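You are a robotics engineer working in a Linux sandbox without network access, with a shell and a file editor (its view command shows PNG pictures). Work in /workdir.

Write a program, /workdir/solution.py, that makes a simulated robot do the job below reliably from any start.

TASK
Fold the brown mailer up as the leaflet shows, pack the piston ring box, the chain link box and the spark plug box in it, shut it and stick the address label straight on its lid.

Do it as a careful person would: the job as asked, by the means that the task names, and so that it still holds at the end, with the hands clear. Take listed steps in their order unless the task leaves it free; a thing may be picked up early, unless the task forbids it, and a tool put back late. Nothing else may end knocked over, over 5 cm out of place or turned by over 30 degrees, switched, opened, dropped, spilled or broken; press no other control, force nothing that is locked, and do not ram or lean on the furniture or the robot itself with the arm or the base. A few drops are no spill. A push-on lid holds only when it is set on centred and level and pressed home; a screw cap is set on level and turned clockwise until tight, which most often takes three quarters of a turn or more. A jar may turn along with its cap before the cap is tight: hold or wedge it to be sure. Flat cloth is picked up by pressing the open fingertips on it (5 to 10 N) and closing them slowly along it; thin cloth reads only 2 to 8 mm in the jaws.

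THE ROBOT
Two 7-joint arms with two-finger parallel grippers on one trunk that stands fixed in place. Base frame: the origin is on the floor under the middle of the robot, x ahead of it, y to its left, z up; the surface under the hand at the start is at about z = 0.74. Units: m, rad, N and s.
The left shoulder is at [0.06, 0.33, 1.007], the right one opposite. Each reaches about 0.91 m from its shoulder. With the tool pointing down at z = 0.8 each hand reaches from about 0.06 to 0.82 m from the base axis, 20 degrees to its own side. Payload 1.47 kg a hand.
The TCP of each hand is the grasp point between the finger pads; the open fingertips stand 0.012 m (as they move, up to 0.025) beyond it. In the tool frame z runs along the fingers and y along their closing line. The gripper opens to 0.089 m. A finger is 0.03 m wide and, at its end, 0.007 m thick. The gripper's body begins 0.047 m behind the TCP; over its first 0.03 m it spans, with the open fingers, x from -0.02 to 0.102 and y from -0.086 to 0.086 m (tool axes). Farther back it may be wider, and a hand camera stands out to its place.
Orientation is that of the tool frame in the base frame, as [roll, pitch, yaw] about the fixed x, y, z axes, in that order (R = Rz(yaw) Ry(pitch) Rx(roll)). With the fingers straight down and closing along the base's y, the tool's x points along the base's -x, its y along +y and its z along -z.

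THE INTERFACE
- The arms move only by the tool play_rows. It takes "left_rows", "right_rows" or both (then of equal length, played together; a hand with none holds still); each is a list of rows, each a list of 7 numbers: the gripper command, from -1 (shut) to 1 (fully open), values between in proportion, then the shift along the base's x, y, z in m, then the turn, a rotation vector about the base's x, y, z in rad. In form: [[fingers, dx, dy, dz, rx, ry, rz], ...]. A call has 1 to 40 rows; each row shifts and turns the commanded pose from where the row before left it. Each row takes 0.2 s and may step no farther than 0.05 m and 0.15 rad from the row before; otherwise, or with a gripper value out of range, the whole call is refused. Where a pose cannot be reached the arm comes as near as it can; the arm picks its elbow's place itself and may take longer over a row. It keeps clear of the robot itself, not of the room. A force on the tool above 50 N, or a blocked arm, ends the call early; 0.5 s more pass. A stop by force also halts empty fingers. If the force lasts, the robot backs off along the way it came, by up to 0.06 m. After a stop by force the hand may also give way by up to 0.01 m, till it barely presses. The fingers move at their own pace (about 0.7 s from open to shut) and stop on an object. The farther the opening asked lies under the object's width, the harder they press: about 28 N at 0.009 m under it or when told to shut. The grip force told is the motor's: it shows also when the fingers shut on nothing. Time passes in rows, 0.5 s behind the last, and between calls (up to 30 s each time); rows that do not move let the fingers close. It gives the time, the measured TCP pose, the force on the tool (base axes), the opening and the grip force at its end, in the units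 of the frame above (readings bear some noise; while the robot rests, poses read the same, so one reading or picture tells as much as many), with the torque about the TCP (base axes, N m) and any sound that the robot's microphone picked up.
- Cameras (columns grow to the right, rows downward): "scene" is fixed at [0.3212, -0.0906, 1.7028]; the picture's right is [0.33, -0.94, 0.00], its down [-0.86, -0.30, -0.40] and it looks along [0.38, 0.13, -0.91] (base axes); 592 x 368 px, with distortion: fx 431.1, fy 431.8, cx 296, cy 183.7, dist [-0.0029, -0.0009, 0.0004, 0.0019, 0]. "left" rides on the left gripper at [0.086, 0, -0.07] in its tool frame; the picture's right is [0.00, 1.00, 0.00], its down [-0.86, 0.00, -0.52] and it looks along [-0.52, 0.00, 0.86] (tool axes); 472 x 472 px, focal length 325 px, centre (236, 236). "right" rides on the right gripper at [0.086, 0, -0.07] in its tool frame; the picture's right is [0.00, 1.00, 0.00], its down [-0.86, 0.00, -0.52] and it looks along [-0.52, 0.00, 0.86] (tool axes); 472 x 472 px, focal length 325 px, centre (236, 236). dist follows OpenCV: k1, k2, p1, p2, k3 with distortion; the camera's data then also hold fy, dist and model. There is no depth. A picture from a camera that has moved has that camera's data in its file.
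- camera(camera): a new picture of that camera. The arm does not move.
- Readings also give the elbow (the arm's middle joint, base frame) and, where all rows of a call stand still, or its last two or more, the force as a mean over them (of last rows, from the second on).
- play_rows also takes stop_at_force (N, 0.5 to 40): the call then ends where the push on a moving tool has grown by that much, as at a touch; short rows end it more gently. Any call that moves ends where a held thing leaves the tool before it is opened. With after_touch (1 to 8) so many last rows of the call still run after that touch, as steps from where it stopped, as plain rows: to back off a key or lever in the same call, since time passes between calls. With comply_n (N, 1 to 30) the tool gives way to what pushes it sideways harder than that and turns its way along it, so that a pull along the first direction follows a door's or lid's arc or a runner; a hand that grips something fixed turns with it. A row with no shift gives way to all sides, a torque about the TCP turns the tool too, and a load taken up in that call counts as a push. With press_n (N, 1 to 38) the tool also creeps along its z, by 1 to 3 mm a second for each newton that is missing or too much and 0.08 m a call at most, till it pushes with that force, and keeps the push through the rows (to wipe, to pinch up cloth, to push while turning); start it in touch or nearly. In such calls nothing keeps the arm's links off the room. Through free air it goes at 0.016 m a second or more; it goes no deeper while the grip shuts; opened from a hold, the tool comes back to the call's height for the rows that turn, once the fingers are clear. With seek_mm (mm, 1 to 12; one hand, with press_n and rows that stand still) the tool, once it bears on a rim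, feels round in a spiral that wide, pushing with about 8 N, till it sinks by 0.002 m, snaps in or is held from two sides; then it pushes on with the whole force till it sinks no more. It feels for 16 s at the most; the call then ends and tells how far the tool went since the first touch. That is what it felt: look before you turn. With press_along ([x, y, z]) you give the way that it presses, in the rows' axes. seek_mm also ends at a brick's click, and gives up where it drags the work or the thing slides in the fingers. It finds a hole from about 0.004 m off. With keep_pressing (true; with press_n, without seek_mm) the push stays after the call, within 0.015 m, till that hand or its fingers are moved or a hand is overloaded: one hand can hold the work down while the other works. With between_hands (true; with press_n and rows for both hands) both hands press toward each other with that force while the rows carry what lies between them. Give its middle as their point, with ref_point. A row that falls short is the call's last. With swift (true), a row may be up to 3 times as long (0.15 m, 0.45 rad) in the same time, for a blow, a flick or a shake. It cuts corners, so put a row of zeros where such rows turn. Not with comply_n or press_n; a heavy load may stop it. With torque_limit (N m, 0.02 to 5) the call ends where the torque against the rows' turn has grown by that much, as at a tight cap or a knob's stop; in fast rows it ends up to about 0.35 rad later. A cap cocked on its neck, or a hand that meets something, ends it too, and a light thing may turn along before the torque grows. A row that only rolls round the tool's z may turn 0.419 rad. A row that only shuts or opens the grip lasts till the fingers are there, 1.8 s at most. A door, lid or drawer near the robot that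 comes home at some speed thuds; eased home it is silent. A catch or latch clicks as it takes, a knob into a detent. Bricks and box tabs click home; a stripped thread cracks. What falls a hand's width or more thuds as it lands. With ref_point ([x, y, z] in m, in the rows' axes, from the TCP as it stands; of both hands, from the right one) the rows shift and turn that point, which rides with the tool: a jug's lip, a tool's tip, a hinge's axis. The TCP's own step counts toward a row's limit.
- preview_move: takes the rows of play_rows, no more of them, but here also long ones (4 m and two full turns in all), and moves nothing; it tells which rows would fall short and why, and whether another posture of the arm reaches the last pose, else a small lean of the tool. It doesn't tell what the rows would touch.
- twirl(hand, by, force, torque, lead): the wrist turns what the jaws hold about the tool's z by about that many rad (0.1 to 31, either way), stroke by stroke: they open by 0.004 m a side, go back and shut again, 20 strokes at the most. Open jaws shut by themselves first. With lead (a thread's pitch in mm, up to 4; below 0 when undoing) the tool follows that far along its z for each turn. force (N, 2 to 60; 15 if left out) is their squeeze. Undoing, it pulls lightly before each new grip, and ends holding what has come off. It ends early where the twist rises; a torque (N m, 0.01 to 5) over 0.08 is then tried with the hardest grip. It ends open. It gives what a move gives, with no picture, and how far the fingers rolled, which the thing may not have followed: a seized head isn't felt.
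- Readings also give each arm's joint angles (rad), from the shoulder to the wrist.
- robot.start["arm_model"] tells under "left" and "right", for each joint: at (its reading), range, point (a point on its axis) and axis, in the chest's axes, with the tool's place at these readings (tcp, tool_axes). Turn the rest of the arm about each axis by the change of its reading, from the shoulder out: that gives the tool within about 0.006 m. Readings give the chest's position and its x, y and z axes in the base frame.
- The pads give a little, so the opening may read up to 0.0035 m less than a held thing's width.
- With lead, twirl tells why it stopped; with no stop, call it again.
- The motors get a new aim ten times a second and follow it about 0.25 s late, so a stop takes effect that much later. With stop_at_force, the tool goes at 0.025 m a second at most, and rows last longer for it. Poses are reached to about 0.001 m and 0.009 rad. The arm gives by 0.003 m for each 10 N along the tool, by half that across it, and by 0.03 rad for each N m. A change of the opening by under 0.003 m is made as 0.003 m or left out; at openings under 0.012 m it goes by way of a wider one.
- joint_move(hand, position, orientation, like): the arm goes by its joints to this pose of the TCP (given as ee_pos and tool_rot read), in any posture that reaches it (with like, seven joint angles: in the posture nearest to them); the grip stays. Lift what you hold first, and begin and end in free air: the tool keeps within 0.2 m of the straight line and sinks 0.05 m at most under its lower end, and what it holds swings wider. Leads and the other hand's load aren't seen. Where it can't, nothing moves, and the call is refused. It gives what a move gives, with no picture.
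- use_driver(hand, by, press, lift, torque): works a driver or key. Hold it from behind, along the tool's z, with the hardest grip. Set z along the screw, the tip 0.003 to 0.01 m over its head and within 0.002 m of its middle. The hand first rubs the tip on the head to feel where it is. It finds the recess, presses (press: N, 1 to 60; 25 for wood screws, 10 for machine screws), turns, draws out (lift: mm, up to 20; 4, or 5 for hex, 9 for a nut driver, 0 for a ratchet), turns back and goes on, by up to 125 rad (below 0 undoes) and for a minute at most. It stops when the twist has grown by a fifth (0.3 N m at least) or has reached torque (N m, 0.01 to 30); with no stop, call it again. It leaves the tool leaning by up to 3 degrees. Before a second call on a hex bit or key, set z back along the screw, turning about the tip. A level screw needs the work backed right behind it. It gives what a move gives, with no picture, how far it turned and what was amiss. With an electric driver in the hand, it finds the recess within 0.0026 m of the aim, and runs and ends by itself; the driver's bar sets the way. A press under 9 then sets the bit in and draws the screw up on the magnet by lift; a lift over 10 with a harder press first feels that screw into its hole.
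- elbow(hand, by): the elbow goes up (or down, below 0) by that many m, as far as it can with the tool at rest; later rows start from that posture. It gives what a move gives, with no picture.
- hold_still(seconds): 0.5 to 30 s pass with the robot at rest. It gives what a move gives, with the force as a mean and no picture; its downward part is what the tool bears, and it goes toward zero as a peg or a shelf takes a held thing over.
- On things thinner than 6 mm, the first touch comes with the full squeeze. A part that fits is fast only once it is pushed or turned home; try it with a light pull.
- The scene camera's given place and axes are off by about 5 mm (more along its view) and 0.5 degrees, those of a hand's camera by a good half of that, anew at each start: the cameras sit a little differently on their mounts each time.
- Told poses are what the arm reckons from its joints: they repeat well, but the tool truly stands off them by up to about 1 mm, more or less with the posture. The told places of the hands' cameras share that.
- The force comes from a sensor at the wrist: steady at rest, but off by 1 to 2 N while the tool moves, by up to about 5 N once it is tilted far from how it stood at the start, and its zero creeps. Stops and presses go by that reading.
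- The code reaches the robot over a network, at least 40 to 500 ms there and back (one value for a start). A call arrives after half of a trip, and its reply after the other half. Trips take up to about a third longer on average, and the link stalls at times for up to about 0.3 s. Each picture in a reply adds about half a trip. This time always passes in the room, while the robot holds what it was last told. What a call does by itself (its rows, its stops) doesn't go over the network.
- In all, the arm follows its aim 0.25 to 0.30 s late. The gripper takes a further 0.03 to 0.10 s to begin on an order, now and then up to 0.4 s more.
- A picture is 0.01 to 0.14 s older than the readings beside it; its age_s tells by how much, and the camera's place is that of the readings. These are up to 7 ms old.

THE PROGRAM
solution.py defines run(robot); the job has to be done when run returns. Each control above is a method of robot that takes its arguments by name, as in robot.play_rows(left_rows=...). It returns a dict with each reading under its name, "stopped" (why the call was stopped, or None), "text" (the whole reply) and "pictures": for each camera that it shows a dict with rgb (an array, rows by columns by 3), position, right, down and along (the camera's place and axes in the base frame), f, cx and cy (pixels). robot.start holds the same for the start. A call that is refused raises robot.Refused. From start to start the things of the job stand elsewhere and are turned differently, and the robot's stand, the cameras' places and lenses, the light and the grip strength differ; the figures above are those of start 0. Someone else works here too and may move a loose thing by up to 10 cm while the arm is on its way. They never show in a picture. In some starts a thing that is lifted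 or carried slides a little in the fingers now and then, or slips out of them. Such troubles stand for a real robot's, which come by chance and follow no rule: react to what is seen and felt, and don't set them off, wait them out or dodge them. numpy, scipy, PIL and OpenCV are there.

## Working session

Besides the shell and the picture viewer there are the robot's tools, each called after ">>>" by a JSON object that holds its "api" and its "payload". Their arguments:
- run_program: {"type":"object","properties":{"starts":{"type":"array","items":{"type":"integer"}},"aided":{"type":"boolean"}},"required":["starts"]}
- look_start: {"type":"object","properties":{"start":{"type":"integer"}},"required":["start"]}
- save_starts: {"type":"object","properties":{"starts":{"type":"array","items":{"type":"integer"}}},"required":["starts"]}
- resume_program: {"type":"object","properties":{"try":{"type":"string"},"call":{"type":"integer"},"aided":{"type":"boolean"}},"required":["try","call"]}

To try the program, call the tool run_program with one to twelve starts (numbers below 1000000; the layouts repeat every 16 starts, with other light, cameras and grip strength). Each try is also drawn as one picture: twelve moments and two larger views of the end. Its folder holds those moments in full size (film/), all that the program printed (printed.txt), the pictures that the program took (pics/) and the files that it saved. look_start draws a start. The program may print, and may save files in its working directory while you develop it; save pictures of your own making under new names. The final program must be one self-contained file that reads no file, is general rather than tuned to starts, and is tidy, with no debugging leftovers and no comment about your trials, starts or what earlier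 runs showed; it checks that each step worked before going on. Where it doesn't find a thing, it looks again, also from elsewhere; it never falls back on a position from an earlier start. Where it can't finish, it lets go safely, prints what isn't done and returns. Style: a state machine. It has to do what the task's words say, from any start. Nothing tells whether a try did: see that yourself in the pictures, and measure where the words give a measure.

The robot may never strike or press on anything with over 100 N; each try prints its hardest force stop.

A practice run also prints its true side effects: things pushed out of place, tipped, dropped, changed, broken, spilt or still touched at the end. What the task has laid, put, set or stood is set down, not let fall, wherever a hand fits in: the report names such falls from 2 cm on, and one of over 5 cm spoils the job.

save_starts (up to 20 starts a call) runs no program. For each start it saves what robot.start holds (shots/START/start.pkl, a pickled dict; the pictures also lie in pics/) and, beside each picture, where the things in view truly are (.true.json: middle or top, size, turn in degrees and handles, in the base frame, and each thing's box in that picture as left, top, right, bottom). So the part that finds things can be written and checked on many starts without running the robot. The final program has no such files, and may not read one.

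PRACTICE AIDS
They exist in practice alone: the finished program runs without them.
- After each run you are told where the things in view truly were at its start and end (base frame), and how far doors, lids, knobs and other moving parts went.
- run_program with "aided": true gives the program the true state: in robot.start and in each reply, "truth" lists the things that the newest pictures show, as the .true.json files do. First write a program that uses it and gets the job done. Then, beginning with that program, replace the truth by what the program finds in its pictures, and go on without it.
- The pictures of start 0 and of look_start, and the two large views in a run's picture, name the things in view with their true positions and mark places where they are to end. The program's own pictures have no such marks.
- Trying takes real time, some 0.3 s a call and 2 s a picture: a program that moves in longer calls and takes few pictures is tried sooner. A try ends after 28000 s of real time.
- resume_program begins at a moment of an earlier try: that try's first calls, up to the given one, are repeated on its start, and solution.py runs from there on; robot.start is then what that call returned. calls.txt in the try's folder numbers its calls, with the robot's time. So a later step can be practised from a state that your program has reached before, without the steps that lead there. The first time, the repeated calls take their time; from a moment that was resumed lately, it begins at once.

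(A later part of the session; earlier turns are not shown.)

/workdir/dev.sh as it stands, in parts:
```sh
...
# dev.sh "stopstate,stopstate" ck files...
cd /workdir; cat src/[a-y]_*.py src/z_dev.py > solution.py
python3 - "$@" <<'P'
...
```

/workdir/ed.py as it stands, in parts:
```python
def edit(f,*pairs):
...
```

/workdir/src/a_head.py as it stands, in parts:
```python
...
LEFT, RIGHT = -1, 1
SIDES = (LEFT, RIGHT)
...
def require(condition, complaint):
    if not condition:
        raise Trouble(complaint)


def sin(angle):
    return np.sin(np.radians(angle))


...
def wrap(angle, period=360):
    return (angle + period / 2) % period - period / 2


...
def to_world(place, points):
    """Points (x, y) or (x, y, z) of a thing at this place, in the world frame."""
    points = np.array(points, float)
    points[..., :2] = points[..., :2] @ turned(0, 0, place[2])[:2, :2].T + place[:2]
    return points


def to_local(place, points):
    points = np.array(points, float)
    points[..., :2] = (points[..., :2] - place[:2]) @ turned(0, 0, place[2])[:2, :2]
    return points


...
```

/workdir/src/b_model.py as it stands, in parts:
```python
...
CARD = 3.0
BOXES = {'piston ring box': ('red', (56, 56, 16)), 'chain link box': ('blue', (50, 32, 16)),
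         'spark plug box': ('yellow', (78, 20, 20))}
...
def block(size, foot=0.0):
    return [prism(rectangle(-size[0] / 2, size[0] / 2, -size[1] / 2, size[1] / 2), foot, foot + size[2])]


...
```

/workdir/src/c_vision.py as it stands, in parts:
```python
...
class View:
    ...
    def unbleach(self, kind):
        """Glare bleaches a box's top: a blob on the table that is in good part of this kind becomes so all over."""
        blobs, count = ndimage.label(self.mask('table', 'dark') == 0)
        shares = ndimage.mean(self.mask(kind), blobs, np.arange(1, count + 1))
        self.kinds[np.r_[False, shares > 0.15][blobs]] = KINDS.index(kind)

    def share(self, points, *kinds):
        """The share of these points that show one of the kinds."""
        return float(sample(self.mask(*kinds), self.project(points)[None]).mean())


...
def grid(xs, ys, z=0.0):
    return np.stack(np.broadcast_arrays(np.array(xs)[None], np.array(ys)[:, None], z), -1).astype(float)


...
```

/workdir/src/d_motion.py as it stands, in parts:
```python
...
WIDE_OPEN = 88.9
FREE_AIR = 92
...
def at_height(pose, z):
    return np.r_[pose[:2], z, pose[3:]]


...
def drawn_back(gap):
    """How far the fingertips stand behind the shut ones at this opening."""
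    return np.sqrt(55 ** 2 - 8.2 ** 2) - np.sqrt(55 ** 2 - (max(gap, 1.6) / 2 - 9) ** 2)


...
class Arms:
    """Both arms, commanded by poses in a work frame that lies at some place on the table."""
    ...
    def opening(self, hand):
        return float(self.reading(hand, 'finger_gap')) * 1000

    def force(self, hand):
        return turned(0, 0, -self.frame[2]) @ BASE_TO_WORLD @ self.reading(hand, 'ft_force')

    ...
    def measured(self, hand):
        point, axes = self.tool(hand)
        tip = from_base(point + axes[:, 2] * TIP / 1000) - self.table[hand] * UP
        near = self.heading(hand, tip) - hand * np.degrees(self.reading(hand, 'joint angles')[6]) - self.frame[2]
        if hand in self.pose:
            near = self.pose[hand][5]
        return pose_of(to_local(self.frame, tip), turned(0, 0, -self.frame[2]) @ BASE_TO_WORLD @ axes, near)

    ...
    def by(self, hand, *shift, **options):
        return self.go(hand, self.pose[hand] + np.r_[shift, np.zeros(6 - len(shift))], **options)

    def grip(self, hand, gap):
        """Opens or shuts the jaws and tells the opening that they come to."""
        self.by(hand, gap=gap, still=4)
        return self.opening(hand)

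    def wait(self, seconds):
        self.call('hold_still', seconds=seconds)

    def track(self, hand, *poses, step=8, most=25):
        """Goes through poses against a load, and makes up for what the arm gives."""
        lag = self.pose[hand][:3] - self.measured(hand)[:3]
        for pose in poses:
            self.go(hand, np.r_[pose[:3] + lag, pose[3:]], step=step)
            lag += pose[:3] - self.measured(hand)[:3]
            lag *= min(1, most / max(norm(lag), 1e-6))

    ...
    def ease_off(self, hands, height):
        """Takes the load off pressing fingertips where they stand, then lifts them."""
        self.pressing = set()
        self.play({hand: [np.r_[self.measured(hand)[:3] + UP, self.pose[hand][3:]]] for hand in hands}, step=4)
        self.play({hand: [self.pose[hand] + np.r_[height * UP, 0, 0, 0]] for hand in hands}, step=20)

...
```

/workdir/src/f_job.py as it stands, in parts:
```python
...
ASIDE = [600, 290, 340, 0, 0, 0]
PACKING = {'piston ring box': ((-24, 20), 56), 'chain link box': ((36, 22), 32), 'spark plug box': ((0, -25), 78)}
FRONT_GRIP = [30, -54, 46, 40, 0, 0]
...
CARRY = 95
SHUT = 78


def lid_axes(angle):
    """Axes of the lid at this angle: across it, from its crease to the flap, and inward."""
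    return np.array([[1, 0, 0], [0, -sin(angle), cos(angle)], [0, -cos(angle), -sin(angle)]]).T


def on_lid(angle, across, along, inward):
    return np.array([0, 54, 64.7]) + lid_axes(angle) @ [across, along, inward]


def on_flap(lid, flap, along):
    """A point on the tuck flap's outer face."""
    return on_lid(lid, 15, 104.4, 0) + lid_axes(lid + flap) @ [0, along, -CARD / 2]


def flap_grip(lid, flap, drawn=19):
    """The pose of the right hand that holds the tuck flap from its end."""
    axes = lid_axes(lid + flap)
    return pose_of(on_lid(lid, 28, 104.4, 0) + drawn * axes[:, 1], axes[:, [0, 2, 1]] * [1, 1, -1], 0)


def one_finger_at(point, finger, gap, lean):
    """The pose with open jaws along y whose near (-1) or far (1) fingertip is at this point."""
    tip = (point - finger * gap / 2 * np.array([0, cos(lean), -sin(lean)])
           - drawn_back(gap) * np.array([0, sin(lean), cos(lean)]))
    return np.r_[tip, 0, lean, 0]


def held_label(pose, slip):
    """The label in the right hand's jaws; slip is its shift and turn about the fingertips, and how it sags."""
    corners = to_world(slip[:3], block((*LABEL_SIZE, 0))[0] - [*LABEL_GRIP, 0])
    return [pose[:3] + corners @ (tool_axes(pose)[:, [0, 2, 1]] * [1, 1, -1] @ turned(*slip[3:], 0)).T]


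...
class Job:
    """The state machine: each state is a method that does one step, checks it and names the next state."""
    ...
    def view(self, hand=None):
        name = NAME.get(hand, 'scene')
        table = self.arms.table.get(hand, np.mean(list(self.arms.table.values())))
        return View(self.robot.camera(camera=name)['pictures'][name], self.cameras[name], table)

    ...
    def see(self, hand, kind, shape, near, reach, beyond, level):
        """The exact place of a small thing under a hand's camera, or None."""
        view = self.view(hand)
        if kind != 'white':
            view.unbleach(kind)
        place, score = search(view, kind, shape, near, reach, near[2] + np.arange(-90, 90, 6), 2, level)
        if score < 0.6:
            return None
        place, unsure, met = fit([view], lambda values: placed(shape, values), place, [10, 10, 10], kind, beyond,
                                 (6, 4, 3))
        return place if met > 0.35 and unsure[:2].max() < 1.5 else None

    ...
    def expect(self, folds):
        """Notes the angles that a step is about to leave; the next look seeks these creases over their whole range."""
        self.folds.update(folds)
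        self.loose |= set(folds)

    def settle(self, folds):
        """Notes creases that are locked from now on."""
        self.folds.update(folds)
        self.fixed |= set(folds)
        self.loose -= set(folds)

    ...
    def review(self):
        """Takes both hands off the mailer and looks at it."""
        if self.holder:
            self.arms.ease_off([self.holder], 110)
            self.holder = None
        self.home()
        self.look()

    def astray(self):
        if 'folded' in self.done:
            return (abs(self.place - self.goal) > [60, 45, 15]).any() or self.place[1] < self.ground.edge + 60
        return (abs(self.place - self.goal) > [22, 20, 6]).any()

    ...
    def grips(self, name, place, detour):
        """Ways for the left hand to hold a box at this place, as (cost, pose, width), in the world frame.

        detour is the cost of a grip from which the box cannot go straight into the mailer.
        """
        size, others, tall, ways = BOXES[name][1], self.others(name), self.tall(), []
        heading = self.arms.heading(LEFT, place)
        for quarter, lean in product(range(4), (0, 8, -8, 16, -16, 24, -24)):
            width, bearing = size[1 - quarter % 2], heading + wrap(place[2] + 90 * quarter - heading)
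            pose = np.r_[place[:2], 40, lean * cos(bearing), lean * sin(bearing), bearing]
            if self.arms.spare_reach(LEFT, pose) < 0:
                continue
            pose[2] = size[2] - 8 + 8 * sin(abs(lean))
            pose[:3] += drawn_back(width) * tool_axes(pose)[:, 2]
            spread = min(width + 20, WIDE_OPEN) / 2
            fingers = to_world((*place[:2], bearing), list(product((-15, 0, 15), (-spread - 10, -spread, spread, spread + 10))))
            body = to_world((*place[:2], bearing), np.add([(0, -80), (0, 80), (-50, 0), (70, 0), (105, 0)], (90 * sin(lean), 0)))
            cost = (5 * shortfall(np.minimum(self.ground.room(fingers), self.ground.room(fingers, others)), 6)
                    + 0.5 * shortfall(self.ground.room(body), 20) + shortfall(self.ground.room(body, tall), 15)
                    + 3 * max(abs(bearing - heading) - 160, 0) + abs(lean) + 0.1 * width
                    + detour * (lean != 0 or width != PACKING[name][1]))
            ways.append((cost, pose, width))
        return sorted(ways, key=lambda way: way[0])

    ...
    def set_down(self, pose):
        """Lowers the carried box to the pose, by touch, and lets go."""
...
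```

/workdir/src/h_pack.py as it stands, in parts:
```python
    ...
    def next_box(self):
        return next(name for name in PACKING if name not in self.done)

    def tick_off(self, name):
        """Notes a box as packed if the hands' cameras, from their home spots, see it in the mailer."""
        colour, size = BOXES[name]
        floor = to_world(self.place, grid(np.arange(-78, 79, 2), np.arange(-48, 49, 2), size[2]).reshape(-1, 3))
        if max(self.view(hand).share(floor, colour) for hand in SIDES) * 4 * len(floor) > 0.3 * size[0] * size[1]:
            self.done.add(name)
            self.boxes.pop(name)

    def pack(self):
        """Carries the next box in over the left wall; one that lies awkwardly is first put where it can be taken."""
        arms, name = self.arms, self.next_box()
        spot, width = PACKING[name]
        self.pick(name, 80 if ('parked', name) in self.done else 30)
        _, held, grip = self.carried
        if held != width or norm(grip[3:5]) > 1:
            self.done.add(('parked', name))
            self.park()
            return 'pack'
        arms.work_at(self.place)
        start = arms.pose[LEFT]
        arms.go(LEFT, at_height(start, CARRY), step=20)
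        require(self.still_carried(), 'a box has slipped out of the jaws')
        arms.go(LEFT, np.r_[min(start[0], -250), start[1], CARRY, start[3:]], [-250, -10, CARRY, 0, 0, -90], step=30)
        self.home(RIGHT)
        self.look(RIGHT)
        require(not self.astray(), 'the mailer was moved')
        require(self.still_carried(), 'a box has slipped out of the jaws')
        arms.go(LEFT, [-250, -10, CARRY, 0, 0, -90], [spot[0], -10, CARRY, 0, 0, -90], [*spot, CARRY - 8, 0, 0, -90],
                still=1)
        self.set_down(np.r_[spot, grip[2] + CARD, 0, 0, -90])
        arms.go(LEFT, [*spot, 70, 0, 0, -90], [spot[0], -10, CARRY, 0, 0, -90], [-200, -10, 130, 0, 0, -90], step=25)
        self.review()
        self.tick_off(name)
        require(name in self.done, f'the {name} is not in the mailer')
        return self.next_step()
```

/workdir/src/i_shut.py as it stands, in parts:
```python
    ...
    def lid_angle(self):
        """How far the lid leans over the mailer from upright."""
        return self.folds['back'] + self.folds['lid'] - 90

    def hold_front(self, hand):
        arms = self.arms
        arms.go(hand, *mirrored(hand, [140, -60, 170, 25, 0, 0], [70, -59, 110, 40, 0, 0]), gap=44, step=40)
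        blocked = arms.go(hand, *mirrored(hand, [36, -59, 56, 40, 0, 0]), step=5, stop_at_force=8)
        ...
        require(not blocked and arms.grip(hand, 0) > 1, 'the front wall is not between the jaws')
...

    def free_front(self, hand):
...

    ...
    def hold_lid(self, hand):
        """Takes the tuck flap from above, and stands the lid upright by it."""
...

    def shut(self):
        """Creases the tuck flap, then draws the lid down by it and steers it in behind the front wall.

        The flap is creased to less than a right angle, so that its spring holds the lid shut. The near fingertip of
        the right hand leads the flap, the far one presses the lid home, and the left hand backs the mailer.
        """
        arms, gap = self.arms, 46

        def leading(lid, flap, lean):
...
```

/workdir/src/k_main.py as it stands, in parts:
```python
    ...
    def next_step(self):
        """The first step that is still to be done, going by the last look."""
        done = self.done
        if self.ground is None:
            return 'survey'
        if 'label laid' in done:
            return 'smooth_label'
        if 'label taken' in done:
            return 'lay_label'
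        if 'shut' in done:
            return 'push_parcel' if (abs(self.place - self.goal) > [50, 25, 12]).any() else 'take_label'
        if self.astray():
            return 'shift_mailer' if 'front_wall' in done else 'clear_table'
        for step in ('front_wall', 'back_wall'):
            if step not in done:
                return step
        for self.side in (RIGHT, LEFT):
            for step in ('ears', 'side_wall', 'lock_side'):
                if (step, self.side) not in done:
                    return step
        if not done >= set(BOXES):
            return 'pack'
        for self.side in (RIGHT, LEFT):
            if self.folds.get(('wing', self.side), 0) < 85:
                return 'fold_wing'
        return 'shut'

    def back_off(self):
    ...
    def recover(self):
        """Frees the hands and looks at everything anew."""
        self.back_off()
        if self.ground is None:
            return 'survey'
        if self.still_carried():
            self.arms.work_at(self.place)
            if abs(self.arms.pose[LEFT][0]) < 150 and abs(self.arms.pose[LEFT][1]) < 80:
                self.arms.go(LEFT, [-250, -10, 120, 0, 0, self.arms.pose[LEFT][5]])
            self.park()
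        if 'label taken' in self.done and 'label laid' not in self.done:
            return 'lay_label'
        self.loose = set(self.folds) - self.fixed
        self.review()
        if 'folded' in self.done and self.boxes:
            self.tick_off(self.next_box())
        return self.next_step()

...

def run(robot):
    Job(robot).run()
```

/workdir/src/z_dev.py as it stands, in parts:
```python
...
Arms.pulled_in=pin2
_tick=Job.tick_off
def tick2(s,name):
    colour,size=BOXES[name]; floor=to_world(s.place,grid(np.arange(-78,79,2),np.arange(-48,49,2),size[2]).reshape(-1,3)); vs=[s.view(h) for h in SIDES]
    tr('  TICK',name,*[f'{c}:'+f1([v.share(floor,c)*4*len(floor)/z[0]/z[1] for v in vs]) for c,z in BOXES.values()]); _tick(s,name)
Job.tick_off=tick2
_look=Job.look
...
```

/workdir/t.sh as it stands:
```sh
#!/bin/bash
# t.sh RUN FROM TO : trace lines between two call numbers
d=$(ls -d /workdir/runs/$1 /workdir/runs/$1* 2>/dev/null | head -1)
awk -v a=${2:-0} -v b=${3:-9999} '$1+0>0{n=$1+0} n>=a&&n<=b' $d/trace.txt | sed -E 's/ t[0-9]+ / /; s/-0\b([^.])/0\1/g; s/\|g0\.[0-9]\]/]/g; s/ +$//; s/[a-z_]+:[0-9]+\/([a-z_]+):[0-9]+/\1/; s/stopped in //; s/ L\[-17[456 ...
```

```bash
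cd /workdir && W=190 ./t.sh 095_start17 640 700 | cut -c1-150; ls runs/095_start17/pics/*.png | sed 's/.*\///' | awk -F_ '$1>=490 && $1<=580' | tr '\n' ' '; W=190 ./t.sh 092_start8 425 460 | cut -c1-150
```

```text
641 lay_label:1648 L[-100 9 201|0 1 0] R[53 -7 124|-1 -1 -1] M 0 2 1 0   J 1.0 0.3 -0.1 2.6 1.1 -0.8 1.3
  LOOK (-1,) err 0.5 -1.9 -0.6 cpu0.8
643 lay_label:1650 L[-100 10 201|0 1 0] R[53 -9 99|-1 -1 -1] M -1 2 1 0   J 1.0 0.4 -0.1 2.6 1.1 -0.8 1.4
644 lay_label:1651 L[-100 9 201|-1 1 0] R[53 -15 85|1 1 24] M -1 2 1 0   J 1.0 0.5 -0.1 2.6 1.0 -0.9 1.5
645 lay_label:1653 L[0 15 80|0 0 4] R[53 -15 85|1 1 24] M -1 2 1 0   J 1.0 0.5 -0.1 2.6 1.0 -0.9 1.5
646 lay_label:1654 L[1 17 79|-3 -4 15] R[53 -15 85|2 3 22] M -1 2 1 0   J 1.0 0.5 -0.1 2.6 1.0 -0.9 1.5
647 lay_label:1655 L[1 17 79|-3 -3 15] R[53 -15 84|-1 3 14|g9.0/12] M -1 2 1 0   J 1.0 0.5 -0.1 2.6 1.0 -0.9 1.5
648 lay_label:1656 L[5 14 77|3 -4 12] R[53 -41 85|-3 12 13|g5.8/4] M 4 -15 -7 0   J 1.0 0.5 -0.0 2.6 1.1 -0.9 1.5
649 lay_label:1657 L[3 17 76|1 1 0] R[92 -48 134|-1 0 -1|g9.9] M 10 -24 -7 0 row 3 (right hand): the held thing left the tool;  J 1.0 0.2 -0.0 2.8 1.1
650 take_up_a L[3 17 75|2 -1 11] R[92 -48 134|-1 -1 -1|g9.9] M 10 -24 -7 0   J 1.0 0.2 -0.0 2.8 1.1 -0.8 1.3
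651 lay_label:1657 L[3 17 75|1 -1 11] R[130 -49 190|-1 -1 -2|g9.9] M 10 -24 -7 0   J 0.9 -0.1 -0.1 2.8 1.3 -0.7 1.0
652 lay_label:1658 L[0 15 99|1 1 -2] R[130 -49 190|-1 -1 -1|g9.9] M 8 -25 -6 0   J 0.9 -0.1 -0.1 2.8 1.3 -0.7 1.0
653 home R[130 -49 190|-1 -1 -1|g9.9] M 8 -25 -6 0   J 0.9 -0.1 -0.1 2.8 1.3 -0.7 1.0
654 swing_to M 8 -25 -6 0  joint_move J 0.4 -0.0 -0.2 1.9 0.0 1.2 1.8
STATE smooth_label 654 -1
655 home M 8 -25 -6 0
  LOOK () err 0.2 0.5 -0.2 cpu0.7
658 smooth_la:1670 L[-9 24 71|0 1 2] R[162 54 250|-1 -1 0|g9.9] M 0 -1 0 0
659 smooth_la:1671 L[-10 24 71|0 0 2] R[162 54 250|-1 0 0|g9.9] M 0 -1 0 0 row 3 (left hand): the force on the tool changed
660 smooth_la:1672 L[-10 25 86|0 1 0] R[161 54 250|-1 -1 0|g9.9] M 0 -1 0 0
661 smooth_la:1670 L[20 24 71|0 1 2] R[162 54 250|-1 -1 -1|g9.9] M 0 -1 0 0
662 smooth_la:1671 L[20 24 71|-1 1 2] R[161 54 250|-1 -1 -1|g9.9] M 0 -1 0 0 BA=90 LI=82 TU=96 row 3 (left hand): the force on the tool changed
663 smooth_la:1672 L[20 24 86|-1 1 0] R[161 54 250|-1 -1 0|g9.9] M 0 -1 0 0
664 smooth_la:1670 L[50 25 71|0 2 3] R[162 54 250|-1 -1 -1|g9.9] M 0 -1 0 0
665 smooth_la:1671 L[50 24 71|-1 1 2] R[161 54 250|-1 -1 -1|g9.9] M 0 -1 0 0 row 3 (left hand): the force on the tool changed
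666 smooth_la:1672 L[50 24 86|-1 0 0] R[161 54 250|-1 -1 -1|g9.9] M 0 -1 0 0
667 smooth_la:1670 L[-9 1 74|-1 -1 7] R[161 54 250|-1 -1 0|g9.9] M 0 -1 0 0
668 smooth_la:1671 L[-9 1 75|0 1 2] R[162 54 250|-1 -1 0|g9.9] M 0 -1 0 0 row 3 (left hand): the force on the tool changed
669 smooth_la:1672 L[-11 -1 86|-1 1 0] R[161 54 250|-1 -1 0|g9.9] M 0 -1 0 0
670 smooth_la:1670 L[19 0 75|-3 0 8] R[161 54 250|-1 -1 0|g9.9] M 0 -1 0 0
671 smooth_la:1671 L[19 0 75|0 1 2] R[161 54 250|-1 -1 -1|g9.9] M 1 0 0 0 row 3 (left hand): the force on the tool changed
672 smooth_la:1672 L[21 -2 86|0 1 0] R[161 54 250|-1 -1 -1|g9.9] M 1 0 0 0
673 smooth_la:1670 L[51 0 75|-2 -1 8] R[161 54 250|-1 -1 -1|g9.9] M 1 1 0 0 Rri=79
674 smooth_la:1671 L[51 0 75|0 1 2] R[162 54 250|-1 -1 0|g9.9] M 2 1 0 0 row 4 (left hand): the force on the tool changed
675 smooth_la:1672 L[49 -1 86|0 1 1] R[161 54 250|-1 -1 -1|g9.9] M 1 1 0 0
676 smooth_la:1670 L[-9 -24 78|-2 -1 12] R[161 54 250|-1 -1 0|g9.9] M 2 1 0 0
677 smooth_la:1671 L[-10 -25 78|-1 -1 3] R[161 54 250|-1 0 0|g9.9] M 1 1 0 0 row 3 (left hand): the force on the tool changed
678 smooth_la:1672 L[-11 -24 85|0 0 0] R[162 54 250|0 -1 0|g9.9] M 1 1 0 0
679 smooth_la:1670 L[20 -22 78|-2 -1 12] R[162 54 250|-1 0 0|g9.9] M 2 2 0 0 FR=89
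680 smooth_la:1671 L[20 -23 78|0 1 3] R[161 54 250|-1 0 0|g9.9] M 2 2 0 0 row 3 (left hand): the force on the tool changed
681 smooth_la:1672 L[19 -26 85|-1 1 0] R[161 54 250|-1 -1 0|g9.9] M 2 1 0 0
682 smooth_la:1670 L[51 -25 78|-2 -2 13] R[162 54 250|-1 0 0|g9.9] M 2 1 0 0 TU=95
683 smooth_la:1671 L[50 -25 79|0 0 3] R[162 54 250|-1 -1 0|g9.9] M 2 1 0 0 row 4 (left hand): the force on the tool changed
684 smooth_la:1672 L[49 -25 86|0 1 0] R[161 54 250|-1 -1 0|g9.9] M 2 1 0 0
685 home M 2 1 0 0 Lin=102 Lri=77
686 look L[-176 -71 249|0 0 0] R[174 -69 250|-1 0 0|g9.9] M 2 1 0 0
689 look L[-176 89 249|0 1 1] R[175 91 250|-1 0 -1|g9.9] M 2 1 0 0
692 look M 2 1 0 0
  LOOK () err 0.0 0.5 0.1 cpu1.2
693 smooth_la:1675 L[-10 -1 169|-1 1 1] R[173 8 250|-1 -1 -1|g9.9] M 0 0 0 0
  FIT 116.8 496.0 7.1 unsure 0.2 0.3 0.4 met 0.69
  SEE address label 116.8 496.0 7.1 err 5.8 -2.0 3.1
695 home M 0 0 0 0
END None 695
493_left.png 494_right.png 497_left.png 505_right.png 514_left.png 515_right.png 517_left.png 518_right.png 520_left.png 521_right.png 522_left.png 523_right.png 525_left.png 534_right.png 544_left.png 545_right.png 546_left.png 547_right.png 548_left.png 549_right.png 551_left.png 560_right.png 569_left.png 570_right.png 571_left.png 572_right.png 573_left.png 574_right.png 579_left.png 427 pick L[-372 547 95|0 0 0|g76.0] R[175 489 249|0 0 0|g13.9] M 0 478 0 0
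  SEE piston ring box -375.7 548.7 -141.3 err 0.3 1.7 -0.3
429 pick L[-376 548 40|0 0 0|g76.0] R[175 489 249|0 0 0|g13.9] M 0 478 0 0
430 pick L[-375 548 5|0 0 0|g76.0] R[175 489 249|0 1 0|g13.9] M 0 478 0 0
431 grip L[-375 548 5|0 0 0|g55.1/16] R[175 489 249|0 0 0|g13.9] M 0 478 0 0
432 pick L[-376 548 40|0 0 0|g55.1/16] R[175 489 249|0 1 0|g13.9] M 0 478 0 0
433 pack:1417 L[-377 68 95|0 0 0|g55.1/16] M -1 -1 0 0
434 pack:1419 L[-250 -11 95|0 0 0|g55.1/16] M -1 -1 0 0
435 home L[-250 -11 95|0 0 0|g55.1/17] M -1 -1 0 0
  LOOK (1,) err 0.6 1.3 -0.5 LI=-32/-36 TU=1/0 cpu0.6
437 pack:1424 L[-58 -10 95|0 0 0|g48.7] M 0 -1 1 0 row 8 (left hand): the held thing left the tool;
438 pack:1424 L[-24 20 87|0 1 0|g48.7] M 0 -1 1 0
TROUBLE a box has slipped out of the jaws
STATE recover 438 -1
439 back_off L[-24 20 127|0 0 0|g48.7] M 0 -1 1 0
440 back_off L[-24 20 127|0 0 0|g48.7] M 0 -1 1 0
441 home M 0 -1 1 0
442 home M 0 -1 1 0
  LOOK () err 0.1 1.5 -0.1 LI=-32/-36 TU=-1/0 cpu0.5
STATE pack 450 -1
451 pick L[-375 548 95|0 0 0|g76.0] R[175 488 250|0 0 0|g13.9] M 1 478 0 0
  SEE piston ring box None err
453 step_asid L[-600 290 340|0 0 0|g76.0] R[600 290 340|0 0 0|g13.9] M 1 478 0 0
455 pick L[-128 470 125|0 0 0|g76.0] R[600 290 340|0 1 0|g13.9] M 1 478 0 0
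  SEE piston ring box -120.6 468.0 -94.2 err 1.4 1.0 0.8
457 pick L[-120 468 40|0 0 0|g76.0] R[600 290 340|0 0 0|g13.9] M 1 478 0 0
458 pick L[-120 468 5|0 0 0|g76.0] R[600 290 340|0 1 0|g13.9] M 1 479 0 0
459 grip L[-120 468 5|0 0 0|g55.7/17] R[600 290 340|0 0 0|g13.9] M 1 479 0 0
460 pick L[-120 467 40|0 0 0|g55.7/17] R[600 290 340|0 1 0|g13.9] M 1 479 0 0
```

```bash
cd /workdir && cat mont.py | head -20; P=runs/095_start17/pics; ls $P/*.png | sed 's/.*\///' | awk -F_ '$1>=486 && $1<=500' | tr '\n' ' '; python3 mont.py tmp/m.png 3 1 $P/514_left.png $P/515_right.png $P/520_left.png $P/569_left.png $P/570_right.png $P/573_left.png
```

```text
import sys, cv2, numpy as np
def mont(files,out,cols=3,scale=1.0,label=True):
    ims=[cv2.imread(f) for f in files]
    h=max(i.shape[0] for i in ims); w=max(i.shape[1] for i in ims)
    o=[]
    for f,i in zip(files,ims):
        c=np.zeros((h,w,3),np.uint8); c[:i.shape[0],:i.shape[1]]=i
        if scale!=1: c=cv2.resize(c,None,fx=scale,fy=scale,interpolation=cv2.INTER_CUBIC if scale>1 else cv2.INTER_AREA)
        if label: cv2.putText(c,f.split('/')[-1][:-4],(4,14),cv2.FONT_HERSHEY_SIMPLEX,0.5,(0,255,255),1)
        o.append(c)
    while len(o)%cols: o.append(np.zeros_like(o[0]))
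    cv2.imwrite(out,np.vstack([np.hstack(o[i:i+cols]) for i in range(0,len(o),cols)]))
if __name__=='__main__':
    mont(sys.argv[4:],sys.argv[1],int(sys.argv[2]),float(sys.argv[3]))
487_left.png 493_left.png 494_right.png 497_left.png 
```

View /workdir/tmp/m.png

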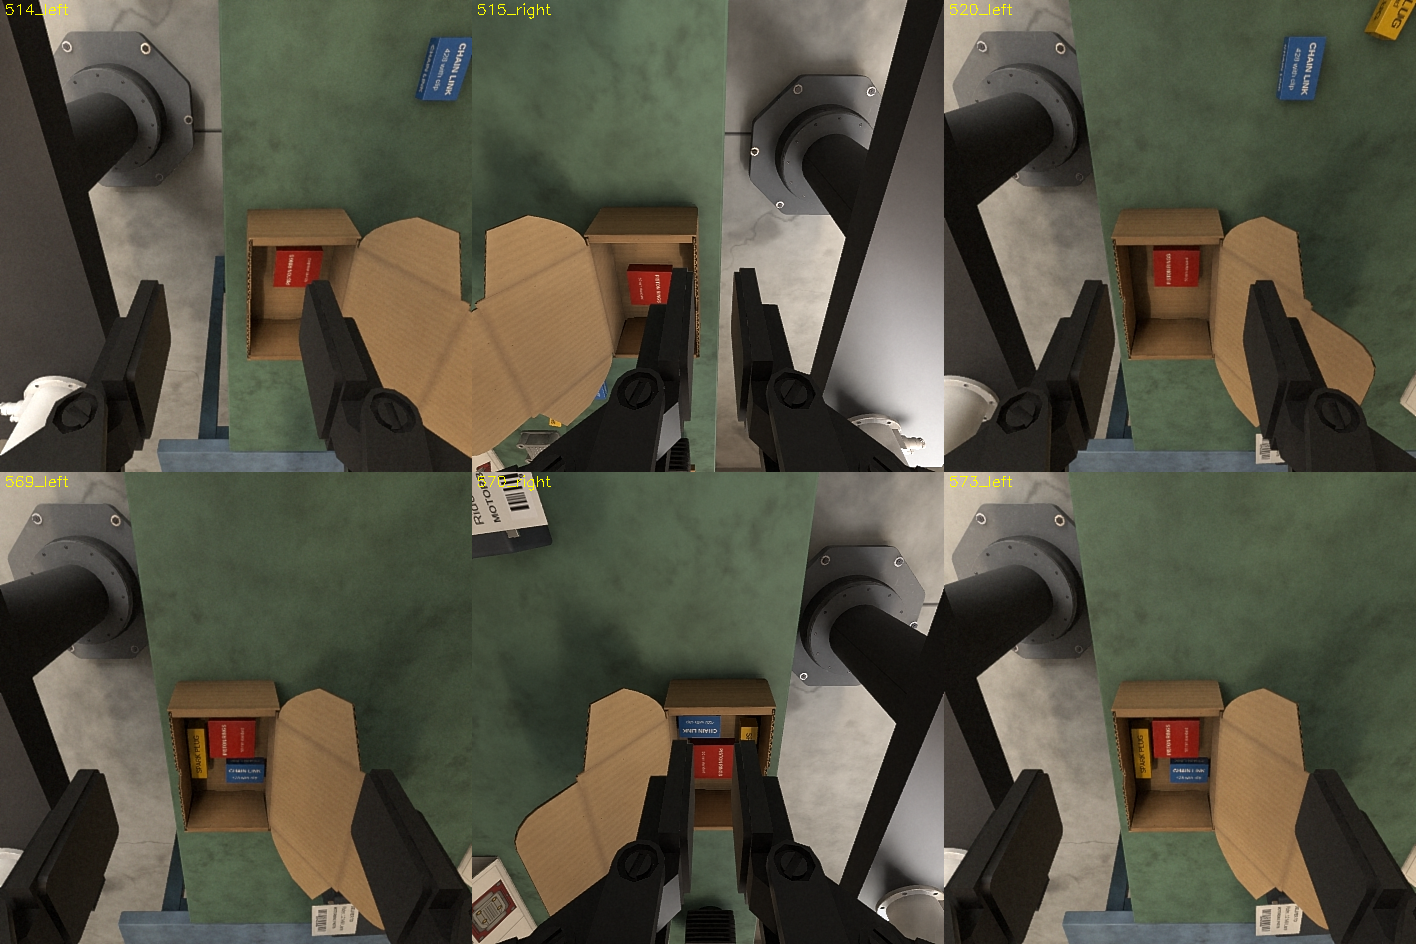

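```bash
cd /workdir && cat > tmp/slips.py <<'E'
import re,glob
for f in sorted(glob.glob('runs/09[0-9]_start*/trace.txt')+glob.glob('runs/089_start*/trace.txt')):
    out=[];cur=None
    for l in open(f):
        m=re.match(r'(\d+) t(\d+) (\S+) L\[(\S+) (\S+) (\S+)\|[^|]*\|g([\d.]+)(?:/(\d+))?\]',l)
        if not m: continue
        n,t,w,x,y,z,g,fo=m.groups()
        if 'pick' in w and 'grip' in w and fo: cur=(float(z),int(t),g,fo)
        if cur and 'set_down' in w and 'grip' in w:
            out.append(f"{'P' if 'pack' in l or abs(float(x))<60 else 'k'}g{float(cur[2]):.0f}/{cur[3]} dz{float(z)-cur[0]:.0f} dt{int(t)-cur[1]}");cur=None
        if cur and 'left the tool' in l: out.append(f"SLIP g{cur[2]}/{cur[3]} dt{int(t)-cur[1]}");cur=None
    if out: print(f[5:-10],' | '.join(out))
E
python3 tmp/slips.py
```

```text
089_start0 kg56/17 dz1 dt11 | Pg55/17 dz4 dt25 | Pg32/19 dz3 dt23 | kg20/17 dz0 dt9 | Pg78/16 dz3 dt20
089_start13 kg55/26 dz5 dt9 | kg20/29 dz0 dt9 | Pg55/26 dz3 dt20 | Pg32/27 dz3 dt20 | Pg78/27 dz4 dt19
089_start9 kg20/18 dz2 dt9 | Pg56/15 dz3 dt20 | Pg32/19 dz7 dt21 | Pg78/18 dz4 dt18
090_start1 kg55/24 dz1 dt11 | kg32/25 dz0 dt10 | Pg55/25 dz3 dt21 | Pg32/26 dz3 dt22 | Pg78/25 dz3 dt24
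090_start2 kg56/14 dz0 dt11 | kg32/18 dz1 dt10 | kg20/18 dz-1 dt9 | Pg56/14 dz3 dt25 | Pg32/18 dz4 dt18 | Pg78/17 dz3 dt25
090_start4 kg55/16 dz0 dt10 | Pg56/17 dz3 dt19 | Pg32/20 dz4 dt22 | Pg78/20 dz3 dt18
090_start5 kg20/17 dz-1 dt9 | Pg56/16 dz3 dt18 | Pg32/18 dz3 dt23 | Pg78/17 dz3 dt25
090_start6 kg20/24 dz0 dt8 | kg55/22 dz0 dt10 | Pg55/21 dz3 dt18 | Pg32/27 dz3 dt21 | Pg78/24 dz3 dt17
090_start7 Pg55/16 dz3 dt28 | Pg32/22 dz3 dt20 | Pg78/22 dz3 dt20
091_start10 kg55/16 dz1 dt9 | Pg55/17 dz3 dt17 | Pg32/18 dz5 dt20 | kg20/17 dz0 dt11
091_start11 kg55/16 dz0 dt12 | kg32/17 dz1 dt11 | Pg55/17 dz3 dt19 | Pg32/17 dz3 dt21 | Pg78/17 dz3 dt22
091_start12 kg20/16 dz0 dt11 | Pg56/16 dz3 dt19 | kg32/18 dz1 dt10 | Pg32/17 dz2 dt21 | Pg78/16 dz3 dt24
091_start14 Pg55/21 dz3 dt26 | Pg32/26 dz3 dt22 | Pg78/28 dz3 dt22
091_start15 Pg55/16 dz3 dt20 | kg32/22 dz0 dt11 | Pg32/22 dz3 dt22
092_start1 kg55/25 dz0 dt11 | kg32/25 dz0 dt11 | kg20/26 dz0 dt11 | Pg55/24 dz3 dt21 | Pg32/25 dz4 dt21 | Pg78/25 dz3 dt23
092_start10 kg55/16 dz0 dt10 | Pg55/16 dz3 dt17 | Pg32/18 dz3 dt19 | kg20/17 dz-1 dt10 | Pg78/17 dz7 dt21
092_start14 Pg55/21 dz3 dt26 | Pg32/27 dz3 dt22 | Pg78/27 dz3 dt22
092_start15 Pg55/16 dz4 dt21 | kg32/22 dz1 dt11 | Pg32/23 dz3 dt22 | kg78/22 dz0 dt11 | Pg78/21 dz3 dt24
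092_start5 kg32/17 dz0 dt10 | kg20/17 dz-1 dt10 | Pg56/16 dz2 dt19 | Pg32/18 dz3 dt24 | Pg78/17 dz3 dt20
092_start8 kg20/17 dz-1 dt11 | SLIP g55.1/16 dt10 | Pg56/17 dz8 dt27 | Pg32/19 dz3 dt19
093_start1 kg55/25 dz0 dt11 | kg32/25 dz0 dt11 | Pg56/24 dz3 dt22 | Pg32/26 dz3 dt22 | Pg78/25 dz3 dt24
093_start12 kg20/17 dz0 dt11 | Pg55/16 dz3 dt19 | kg32/18 dz-3 dt10 | Pg32/16 dz3 dt22 | Pg78/17 dz3 dt24
093_start3 Pg56/16 dz3 dt21 | Pg32/19 dz3 dt22 | Pg78/17 dz3 dt22
093_start5 kg32/16 dz0 dt9 | kg20/17 dz0 dt11 | Pg55/17 dz3 dt19 | Pg32/19 dz3 dt23 | Pg78/17 dz3 dt17
093_start8 kg20/17 dz0 dt10 | Pg55/16 dz3 dt18 | Pg32/18 dz2 dt19 | Pg78/17 dz4 dt26
095_start12 kg20/17 dz0 dt11 | Pg56/16 dz3 dt19 | kg32/18 dz0 dt11 | Pg32/17 dz3 dt22 | Pg78/18 dz3 dt23
095_start17 kg32/22 dz0 dt11 | SLIP g55.7/17 dt11 | Pg32/22 dz3 dt24 | Pg78/22 dz19 dt19
095_start22 kg20/17 dz0 dt10 | kg55/16 dz0 dt10 | Pg55/17 dz3 dt20 | Pg32/18 dz3 dt23 | Pg78/17 dz3 dt24
095_start3 Pg56/16 dz3 dt21 | Pg32/18 dz3 dt21 | Pg78/18 dz3 dt22
095_start5 kg32/16 dz0 dt9 | kg20/17 dz0 dt10 | Pg56/16 dz3 dt19 | Pg32/18 dz3 dt24 | Pg78/17 dz3 dt20
095_start8 kg20/17 dz0 dt10 | Pg55/16 dz3 dt18 | Pg32/18 dz3 dt19 | Pg78/17 dz6 dt25
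```

```bash
cd /workdir && for r in 095_start8 095_start5 095_start3 095_start12 095_start22 092_start1 092_start14 090_start2 090_start6; do echo $r $(grep -B1 -A0 " shut:[0-9]*/wait" runs/$r/trace.txt | tail -2 | sed -E 's/.*(R\[[^]]*\]).*M ([-0-9 ]*)(.*)/\1 \3/' | tr '\n' ' ') $(grep -A12 " shut:[0-9]*/wait" runs/$r/trace.txt | grep LOOK | sed -E 's/.*(LI=[^ ]*).*/\1/'); done; grep -n STATE runs/095_start3/trace.txt | tr '\n' ' ' | sed 's/[0-9]*:STATE//g'; ls runs/095_start3/ck_*pack*; cat ed.py
```

```text
095_start8 R[15 -53 48|1 3 9|g89.9/4] R[15 -53 48|1 3 9|g89.9/3] LI=84/91
095_start5 R[14 -55 48|0 3 8|g90.0/3] R[14 -55 48|-0 3 8|g90.0/4] LI=85/92
095_start3 R[14 -53 48|1 3 10|g89.9/3] R[14 -54 48|1 3 10|g89.9/3] LI=85/92
095_start12 R[15 -54 48|-0 2 8|g89.9/2] R[15 -54 48|-0 2 7|g89.9] LI=85/91
095_start22 R[15 -54 48|1 2 8|g90.1/2] R[14 -54 48|1 2 8|g90.1/2] LI=92/91
092_start1 R[15 -53 48|2 4 10|g90.0/3] R[15 -53 48|2 4 10|g90.0/3] LI=85/91
092_start14 R[15 -54 48|1 3 8|g89.9/4] R[15 -54 48|1 3 8|g89.9/4] LI=92/91
090_start2 R[15 -53 48|1 4 12|g90.0] R[15 -53 48|1 4 12|g90.0/2] LI=86/91
090_start6 R[15 -55 48|0 2 7|g89.9/3] R[15 -55 48|0 2 7|g89.9/2] LI=92/91
 survey 0 1  clear_table 31 1  square_up 31 1  front_wall 127 1  back_wall 163 1  ears 222 1  side_wall 253 1  lock_side 293 1  ears 319 -1  side_wall 350 -1  lock_side 390 -1  pack 415 -1  pack 439 -1  pack 464 -1  fold_wing 489 1  fold_wing 514 -1  shift_mailer 539 -1  shut 550 -1  push_parcel 595 -1  take_label 604 -1  lay_label 612 -1  smooth_label 633 -1 runs/095_start3/ck_0415_pack.b64
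runs/095_start3/ck_0439_pack.b64
runs/095_start3/ck_0464_pack.b64
def edit(f,*pairs):
    f='/workdir/src/'+f; s=open(f).read()
    for a,b in zip(pairs[::2],pairs[1::2]):
        if isinstance(a,tuple):
            i=s.index(a[0]); j=s.index(a[1],i) if a[1] else len(s); s=s[:i]+b+s[j:]
        else:
            assert s.count(a)==1,(f,s.count(a),a)
            s=s.replace(a,b)
    open(f,'w').write(s)
```

```bash
cd /workdir && cp -r src bak095 && cat > e.py <<'E'
from ed import edit
edit('f_job.py',
"PACKING = {'piston ring box': ((-24, 20), 56), 'chain link box': ((36, 22), 32), 'spark plug box': ((0, -25), 78)}",
"PACKING = {'piston ring box': ((22, 20), 56), 'chain link box': ((-34.5, 22), 32), 'spark plug box': ((0, -25), 78)}",
"SHUT = 78\n","SHUT = 78\nLEADING_GAP = 46\n",
"def held_label(pose, slip):",
'''def leading(lid, flap, lean, off=0):
    """The pose in which the right hand's near fingertip lies on the tuck flap."""
    corner = 4.8 * np.clip((90 - lid - flap - lean) / 10 + 0.5, 0, 1)
    point = on_lid(lid, 15, 104.4, 0) + lid_axes(lid + flap) @ [0, 39, -CARD / 2 - off]
    return one_finger_at(point + [0, corner, 0], -1, LEADING_GAP, lean)


def pressing(lid, gap=WIDE_OPEN, lean=0):
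    """The pose in which the right hand's far fingertip lies on the lid."""
    return one_finger_at(on_lid(lid, 15, 68, -CARD / 2), 1, gap, lean)


def held_label(pose, slip):''',
("def on_flap(","def flap_grip("),"",
"        if kind != 'white':\n            view.unbleach(kind)","        if kind != 'white' and 'table' in beyond:\n            view.unbleach(kind)",
"            pose[2] = size[2] - 8 + 8 * sin(abs(lean))","            pose[2] = 5 + 8 * sin(abs(lean))",
)
edit('h_pack.py',
("    def tick_off(","    def pack("),
'''    def is_inside(self, name):
        """Whether the hands' cameras, from their home spots, see the box in the mailer."""
        colour, size = BOXES[name]
        floor = to_world(self.place, grid(np.arange(-78, 79, 2), np.arange(-48, 49, 2), size[2]).reshape(-1, 3))
        return max(self.view(hand).share(floor, colour) for hand in SIDES) * 4 * len(floor) > 0.3 * size[0] * size[1]

    def tick_off(self, name):
        """Takes the left hand out of the mailer and makes sure that the box has stayed behind."""
        x, y = self.arms.pose[LEFT][:2]
        self.arms.go(LEFT, [x, y, CARRY, 0, 0, -90], [-200, -10, 130, 0, 0, -90], step=25)
        self.review()
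        require(self.is_inside(name), f'the {name} is not in the mailer')
        self.done.add(name)
        self.boxes.pop(name)

''',
'''        arms.go(LEFT, np.r_[min(start[0], -250), start[1], CARRY, start[3:]], [-250, -10, CARRY, 0, 0, -90], step=30)
''','''        beside = [-250, spot[1], CARRY, 0, 0, -90]
        arms.go(LEFT, np.r_[min(start[0], -250), start[1], CARRY, start[3:]], beside)
''',
("        arms.go(LEFT, [-250, -10, CARRY, 0, 0, -90], [spot[0]",""),
'''        arms.go(LEFT, beside, [*spot, CARRY - 8, 0, 0, -90], still=1)
        self.set_down(np.r_[spot, grip[2] + CARD, 0, 0, -90])
        self.tick_off(name)
        return self.next_step()

    def look_inside(self, name):
        """The place of a box that lies flat in the mailer, with its turn from how it is to lie; or None."""
        (colour, size), width = BOXES[name], PACKING[name][1]
        self.arms.go(LEFT, [0, 10, 125, 0, 0, -90], gap=WIDE_OPEN, still=1)
        place = self.see(LEFT, colour, block(size, CARD), self.place, 70, ['card', 'dark'], CARD + size[2] / 2)
        if place is None:
            return None
        turn = wrap(place[2] - self.place[2] - 90 * (size[0] != width), 90 if size[0] == size[1] else 180)
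        return np.r_[to_local(self.place, place[:2]), turn]

    def draw_along(self, start, end, height):
        """Presses the left fingertips on a box in the mailer, and draws it along."""
        arms = self.arms
        arms.go(LEFT, [*start, CARRY, 0, 0, -90], gap=0, still=2)
        if not arms.go(LEFT, [*start, height - 10, 0, 0, -90], step=5, stop_at_force=3):
            return
        arms.by(LEFT, *np.subtract(end, start), 0, step=4, still=1)
        arms.ease_off([LEFT], 60)

    def reseat(self):
        """Takes up a box that has fallen into the mailer, and sets it down on its spot."""
        arms, name = self.arms, self.next_box()
        spot, width = PACKING[name]
        for attempt in range(5):
            place = self.look_inside(name)
            if place is None or abs(place[2]) > 45:
                break
            if abs(place[0]) + width / 2 > 53 or abs(place[1]) > 32:
                self.draw_along(place[:2], spot, CARD + BOXES[name][1][2])
                continue
            pose = np.r_[place[:2], CARD + 8 + drawn_back(width) * -1, 0, 0, place[2] - 90]
            arms.go(LEFT, at_height(pose, CARRY), gap=width + 8, still=2)
            if not arms.go(LEFT, pose, step=5, stop_at_force=5) and abs(arms.grip(LEFT, width - 7) - width) < 4:
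                self.carried = name, width, np.r_[0, 0, pose[2] - CARD, 0, 0, 90 * (width != BOXES[name][1][0]) - 90]
                arms.go(LEFT, at_height(pose, pose[2] + 28), [*spot, pose[2] + 28, 0, 0, -90], step=10, still=1)
                self.set_down([*spot, pose[2], 0, 0, -90])
                break
            arms.go(LEFT, at_height(pose, CARRY), gap=width + 8, step=10)
        self.tick_off(name)
        return self.next_step()

''')
edit('i_shut.py',
("    def shut(self):",""),
'''    def crease_flap(self):
        """Creases the tuck flap to less than a right angle, so that its spring will hold the lid shut."""
        arms = self.arms
        self.hold_front(LEFT)
        self.hold_lid(RIGHT)
        self.expect({'lid': -22, 'tuck': 53})
        arms.go(RIGHT, *[flap_grip(*stop) for stop in ((-12, 12), (-25, 35), (-35, 60), (-39, 85), (-40, 104))],
                step=10, swing=6.5, still=1)
        require(arms.opening(RIGHT) > 1, 'the tuck flap has slipped out of the jaws')
        self.done.add('flap creased')
        arms.go(RIGHT, flap_grip(-37, 85), flap_grip(-30, 60), swing=6.5)
        arms.go(RIGHT, flap_grip(-28, 56), gap=40, still=3)
        arms.go(RIGHT, flap_grip(-28, 56, 70), step=20)
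        return 'draw_lid'

    def draw_lid(self):
        """Draws the lid down by its flap and steers that in behind the front wall; the left hand backs the mailer."""
        arms, lid, flap = self.arms, self.lid_angle(), self.folds['tuck']

        def way(*stops):
            return [leading(max(angle, lid), bend, lean) for angle, bend, lean in stops if angle > lid - 12]

        if lid < -8 and arms.pose[LEFT][2] > FREE_AIR:
            self.hold_front(LEFT)
        self.expect({'lid': 60, 'tuck': 70})
        lean = np.interp(lid, (-5, 35), (0, -35))
        arms.go(RIGHT, leading(lid, flap, lean, 12) + [0, 0, 35, 0, 0, 0], gap=LEADING_GAP, swing=6.5)
        arms.go(RIGHT, leading(lid, flap, lean, 7), step=10)
        if lid < -8:
            arms.go(RIGHT, *way((-12, 62, 0), (-5, 82, 0)), step=6, still=1)
            self.free_front(LEFT)
        arms.go(LEFT, [-190, -60, 170, 0, 0, 180], [-190, 90, 170, 0, 0, 90], gap=WIDE_OPEN)
        arms.go(RIGHT, *way((10, 84, -12), (22, 84, -24), (35, 84, -35)), step=8, still=1)
        arms.go(LEFT, [0, 95, 120, 0, 0, 90], [0, 80, 25, 0, 0, 90], [0, 71, 25, 0, 0, 90], step=20)
        arms.track(RIGHT, *way((40, 98, -35), (45, 110, -35), (55, 110, -35), (61, 110, -33), (66, 110, -30)), step=5)
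        arms.go(RIGHT, pressing(70, LEADING_GAP, -24), step=4, still=1)
        arms.go(RIGHT, pressing(74, 60, -20), gaps=[60], step=4, still=1)
        arms.go(LEFT, [0, 95, 40, 0, 0, 90], [-190, 95, 120, 0, 0, 90])
        arms.go(RIGHT, pressing(77, 70, -5), pressing(80), gaps=[70, WIDE_OPEN], step=4, still=1)
        return 'press_lid'

    def press_lid(self):
        """Presses the lid home, feels that it gets there, and looks that it stays."""
        arms = self.arms
        if arms.pose[RIGHT][2] > FREE_AIR:
            arms.go(RIGHT, pressing(60) + [0, 0, 40, 0, 0, 0], pressing(60), gap=WIDE_OPEN, step=20)
        self.expect({'lid': 91, 'tuck': 88})
        for lid in (80, 88, 93, 96, 99):
            arms.go(RIGHT, pressing(lid), step=4, still=1)
            if arms.force(RIGHT)[2] > 15:
                break
        arms.wait(15)
        home = arms.measured(RIGHT)[2] < pressing(90)[2]
        arms.by(RIGHT, 0, 0, 30, step=3)
        require(home, 'the lid does not go home')
        self.review()
        require(self.lid_angle() > SHUT, 'the lid does not stay shut')
        self.done.add('shut')
        self.settle({'lid': 91, 'tuck': 88, ('wing', LEFT): 95, ('wing', RIGHT): 95})
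        self.goal[1] = max(self.goal[1], 520)
        return self.next_step()

''')
edit('k_main.py',
"        if self.astray():\n","        if 'flap creased' in done:\n            return 'draw_lid' if self.lid_angle() < 58 else 'press_lid'\n        if self.astray():\n",
"        return 'shut'\n","        return 'crease_flap'\n",
"        if 'folded' in self.done and self.boxes:\n            self.tick_off(self.next_box())\n",
"        if 'folded' in self.done and self.boxes and self.is_inside(self.next_box()):\n            return 'reseat'\n")
edit('h_pack.py',"CARD + 8 + drawn_back(width) * -1","CARD + 8 - drawn_back(width)")
edit('z_dev.py',"_tick=Job.tick_off","_tick=Job.is_inside","; _tick(s,name)\nJob.tick_off=tick2","; return _tick(s,name)\nJob.is_inside=tick2",
"def run(robot):",'''def drop_at(xs):
    _go=Arms.go; xs=list(xs)
    def go(s,h,*p,**k):
        if h==LEFT and len(p)==2 and p[0][0]==-250 and p[1][2]==CARRY-8 and xs:
            x=xs.pop(0)
            if x is not None: _go(s,h,p[0],[x,*p[0][1:]]); s.grip(h,s.gap[h]+16); s.grip(h,s.gap[h]-16); p=p[1:]
        return _go(s,h,*p,**k)
    Arms.go=go
def run(robot):''')
E
python3 e.py && MAXTR=6 OV='drop_at([-48,-58,-36])' ./dev.sh fold_wing runs/095_start3/ck_0415_pack.b64; grep -n "^415\b" runs/095_start3/trace.txt | cut -c1-100; grep -c . runs/095_start3/calls.txt; grep -n -A3 "STATE pack 415" runs/095_start3/trace.txt | cut -c1-100;  python3 - <<'E'
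import pickle,zlib,base64,re
for f in ('0415_pack','0550_shut'):
    d=pickle.loads(zlib.decompress(base64.b64decode(open(f'/workdir/runs/095_start3/ck_{f}.b64').read()))); print(d['t'],d['n'])
E
sed -n '412,418p' runs/095_start3/calls.txt | cut -c1-120
```

```text
674
391:STATE pack 415 -1
392-416 t1016 pack:1428/pick:1142 L[-318 673 94|0 1 -0|g76.0] R[172 434 250|0 0 -0|g0.0] M -2 416 3 
393-  SEE piston ring box -320.0 674.4 -171.2 err -1.0 0.4 -0.2
394-418 t1019 pack:1428/pick:1154 L[-320 674 40|0 0 -0|g76.0] R[172 434 250|0 0 -0|g0.0] M -2 416 3 
1006.8 415
1327.7 550
412 1005.3 s play_rows
413 1006.8 s play_rows
414 1007.2 s camera
415 1007.9 s camera
416 1016.5 s play_rows
417 1016.9 s camera
418 1019.0 s play_rows
```

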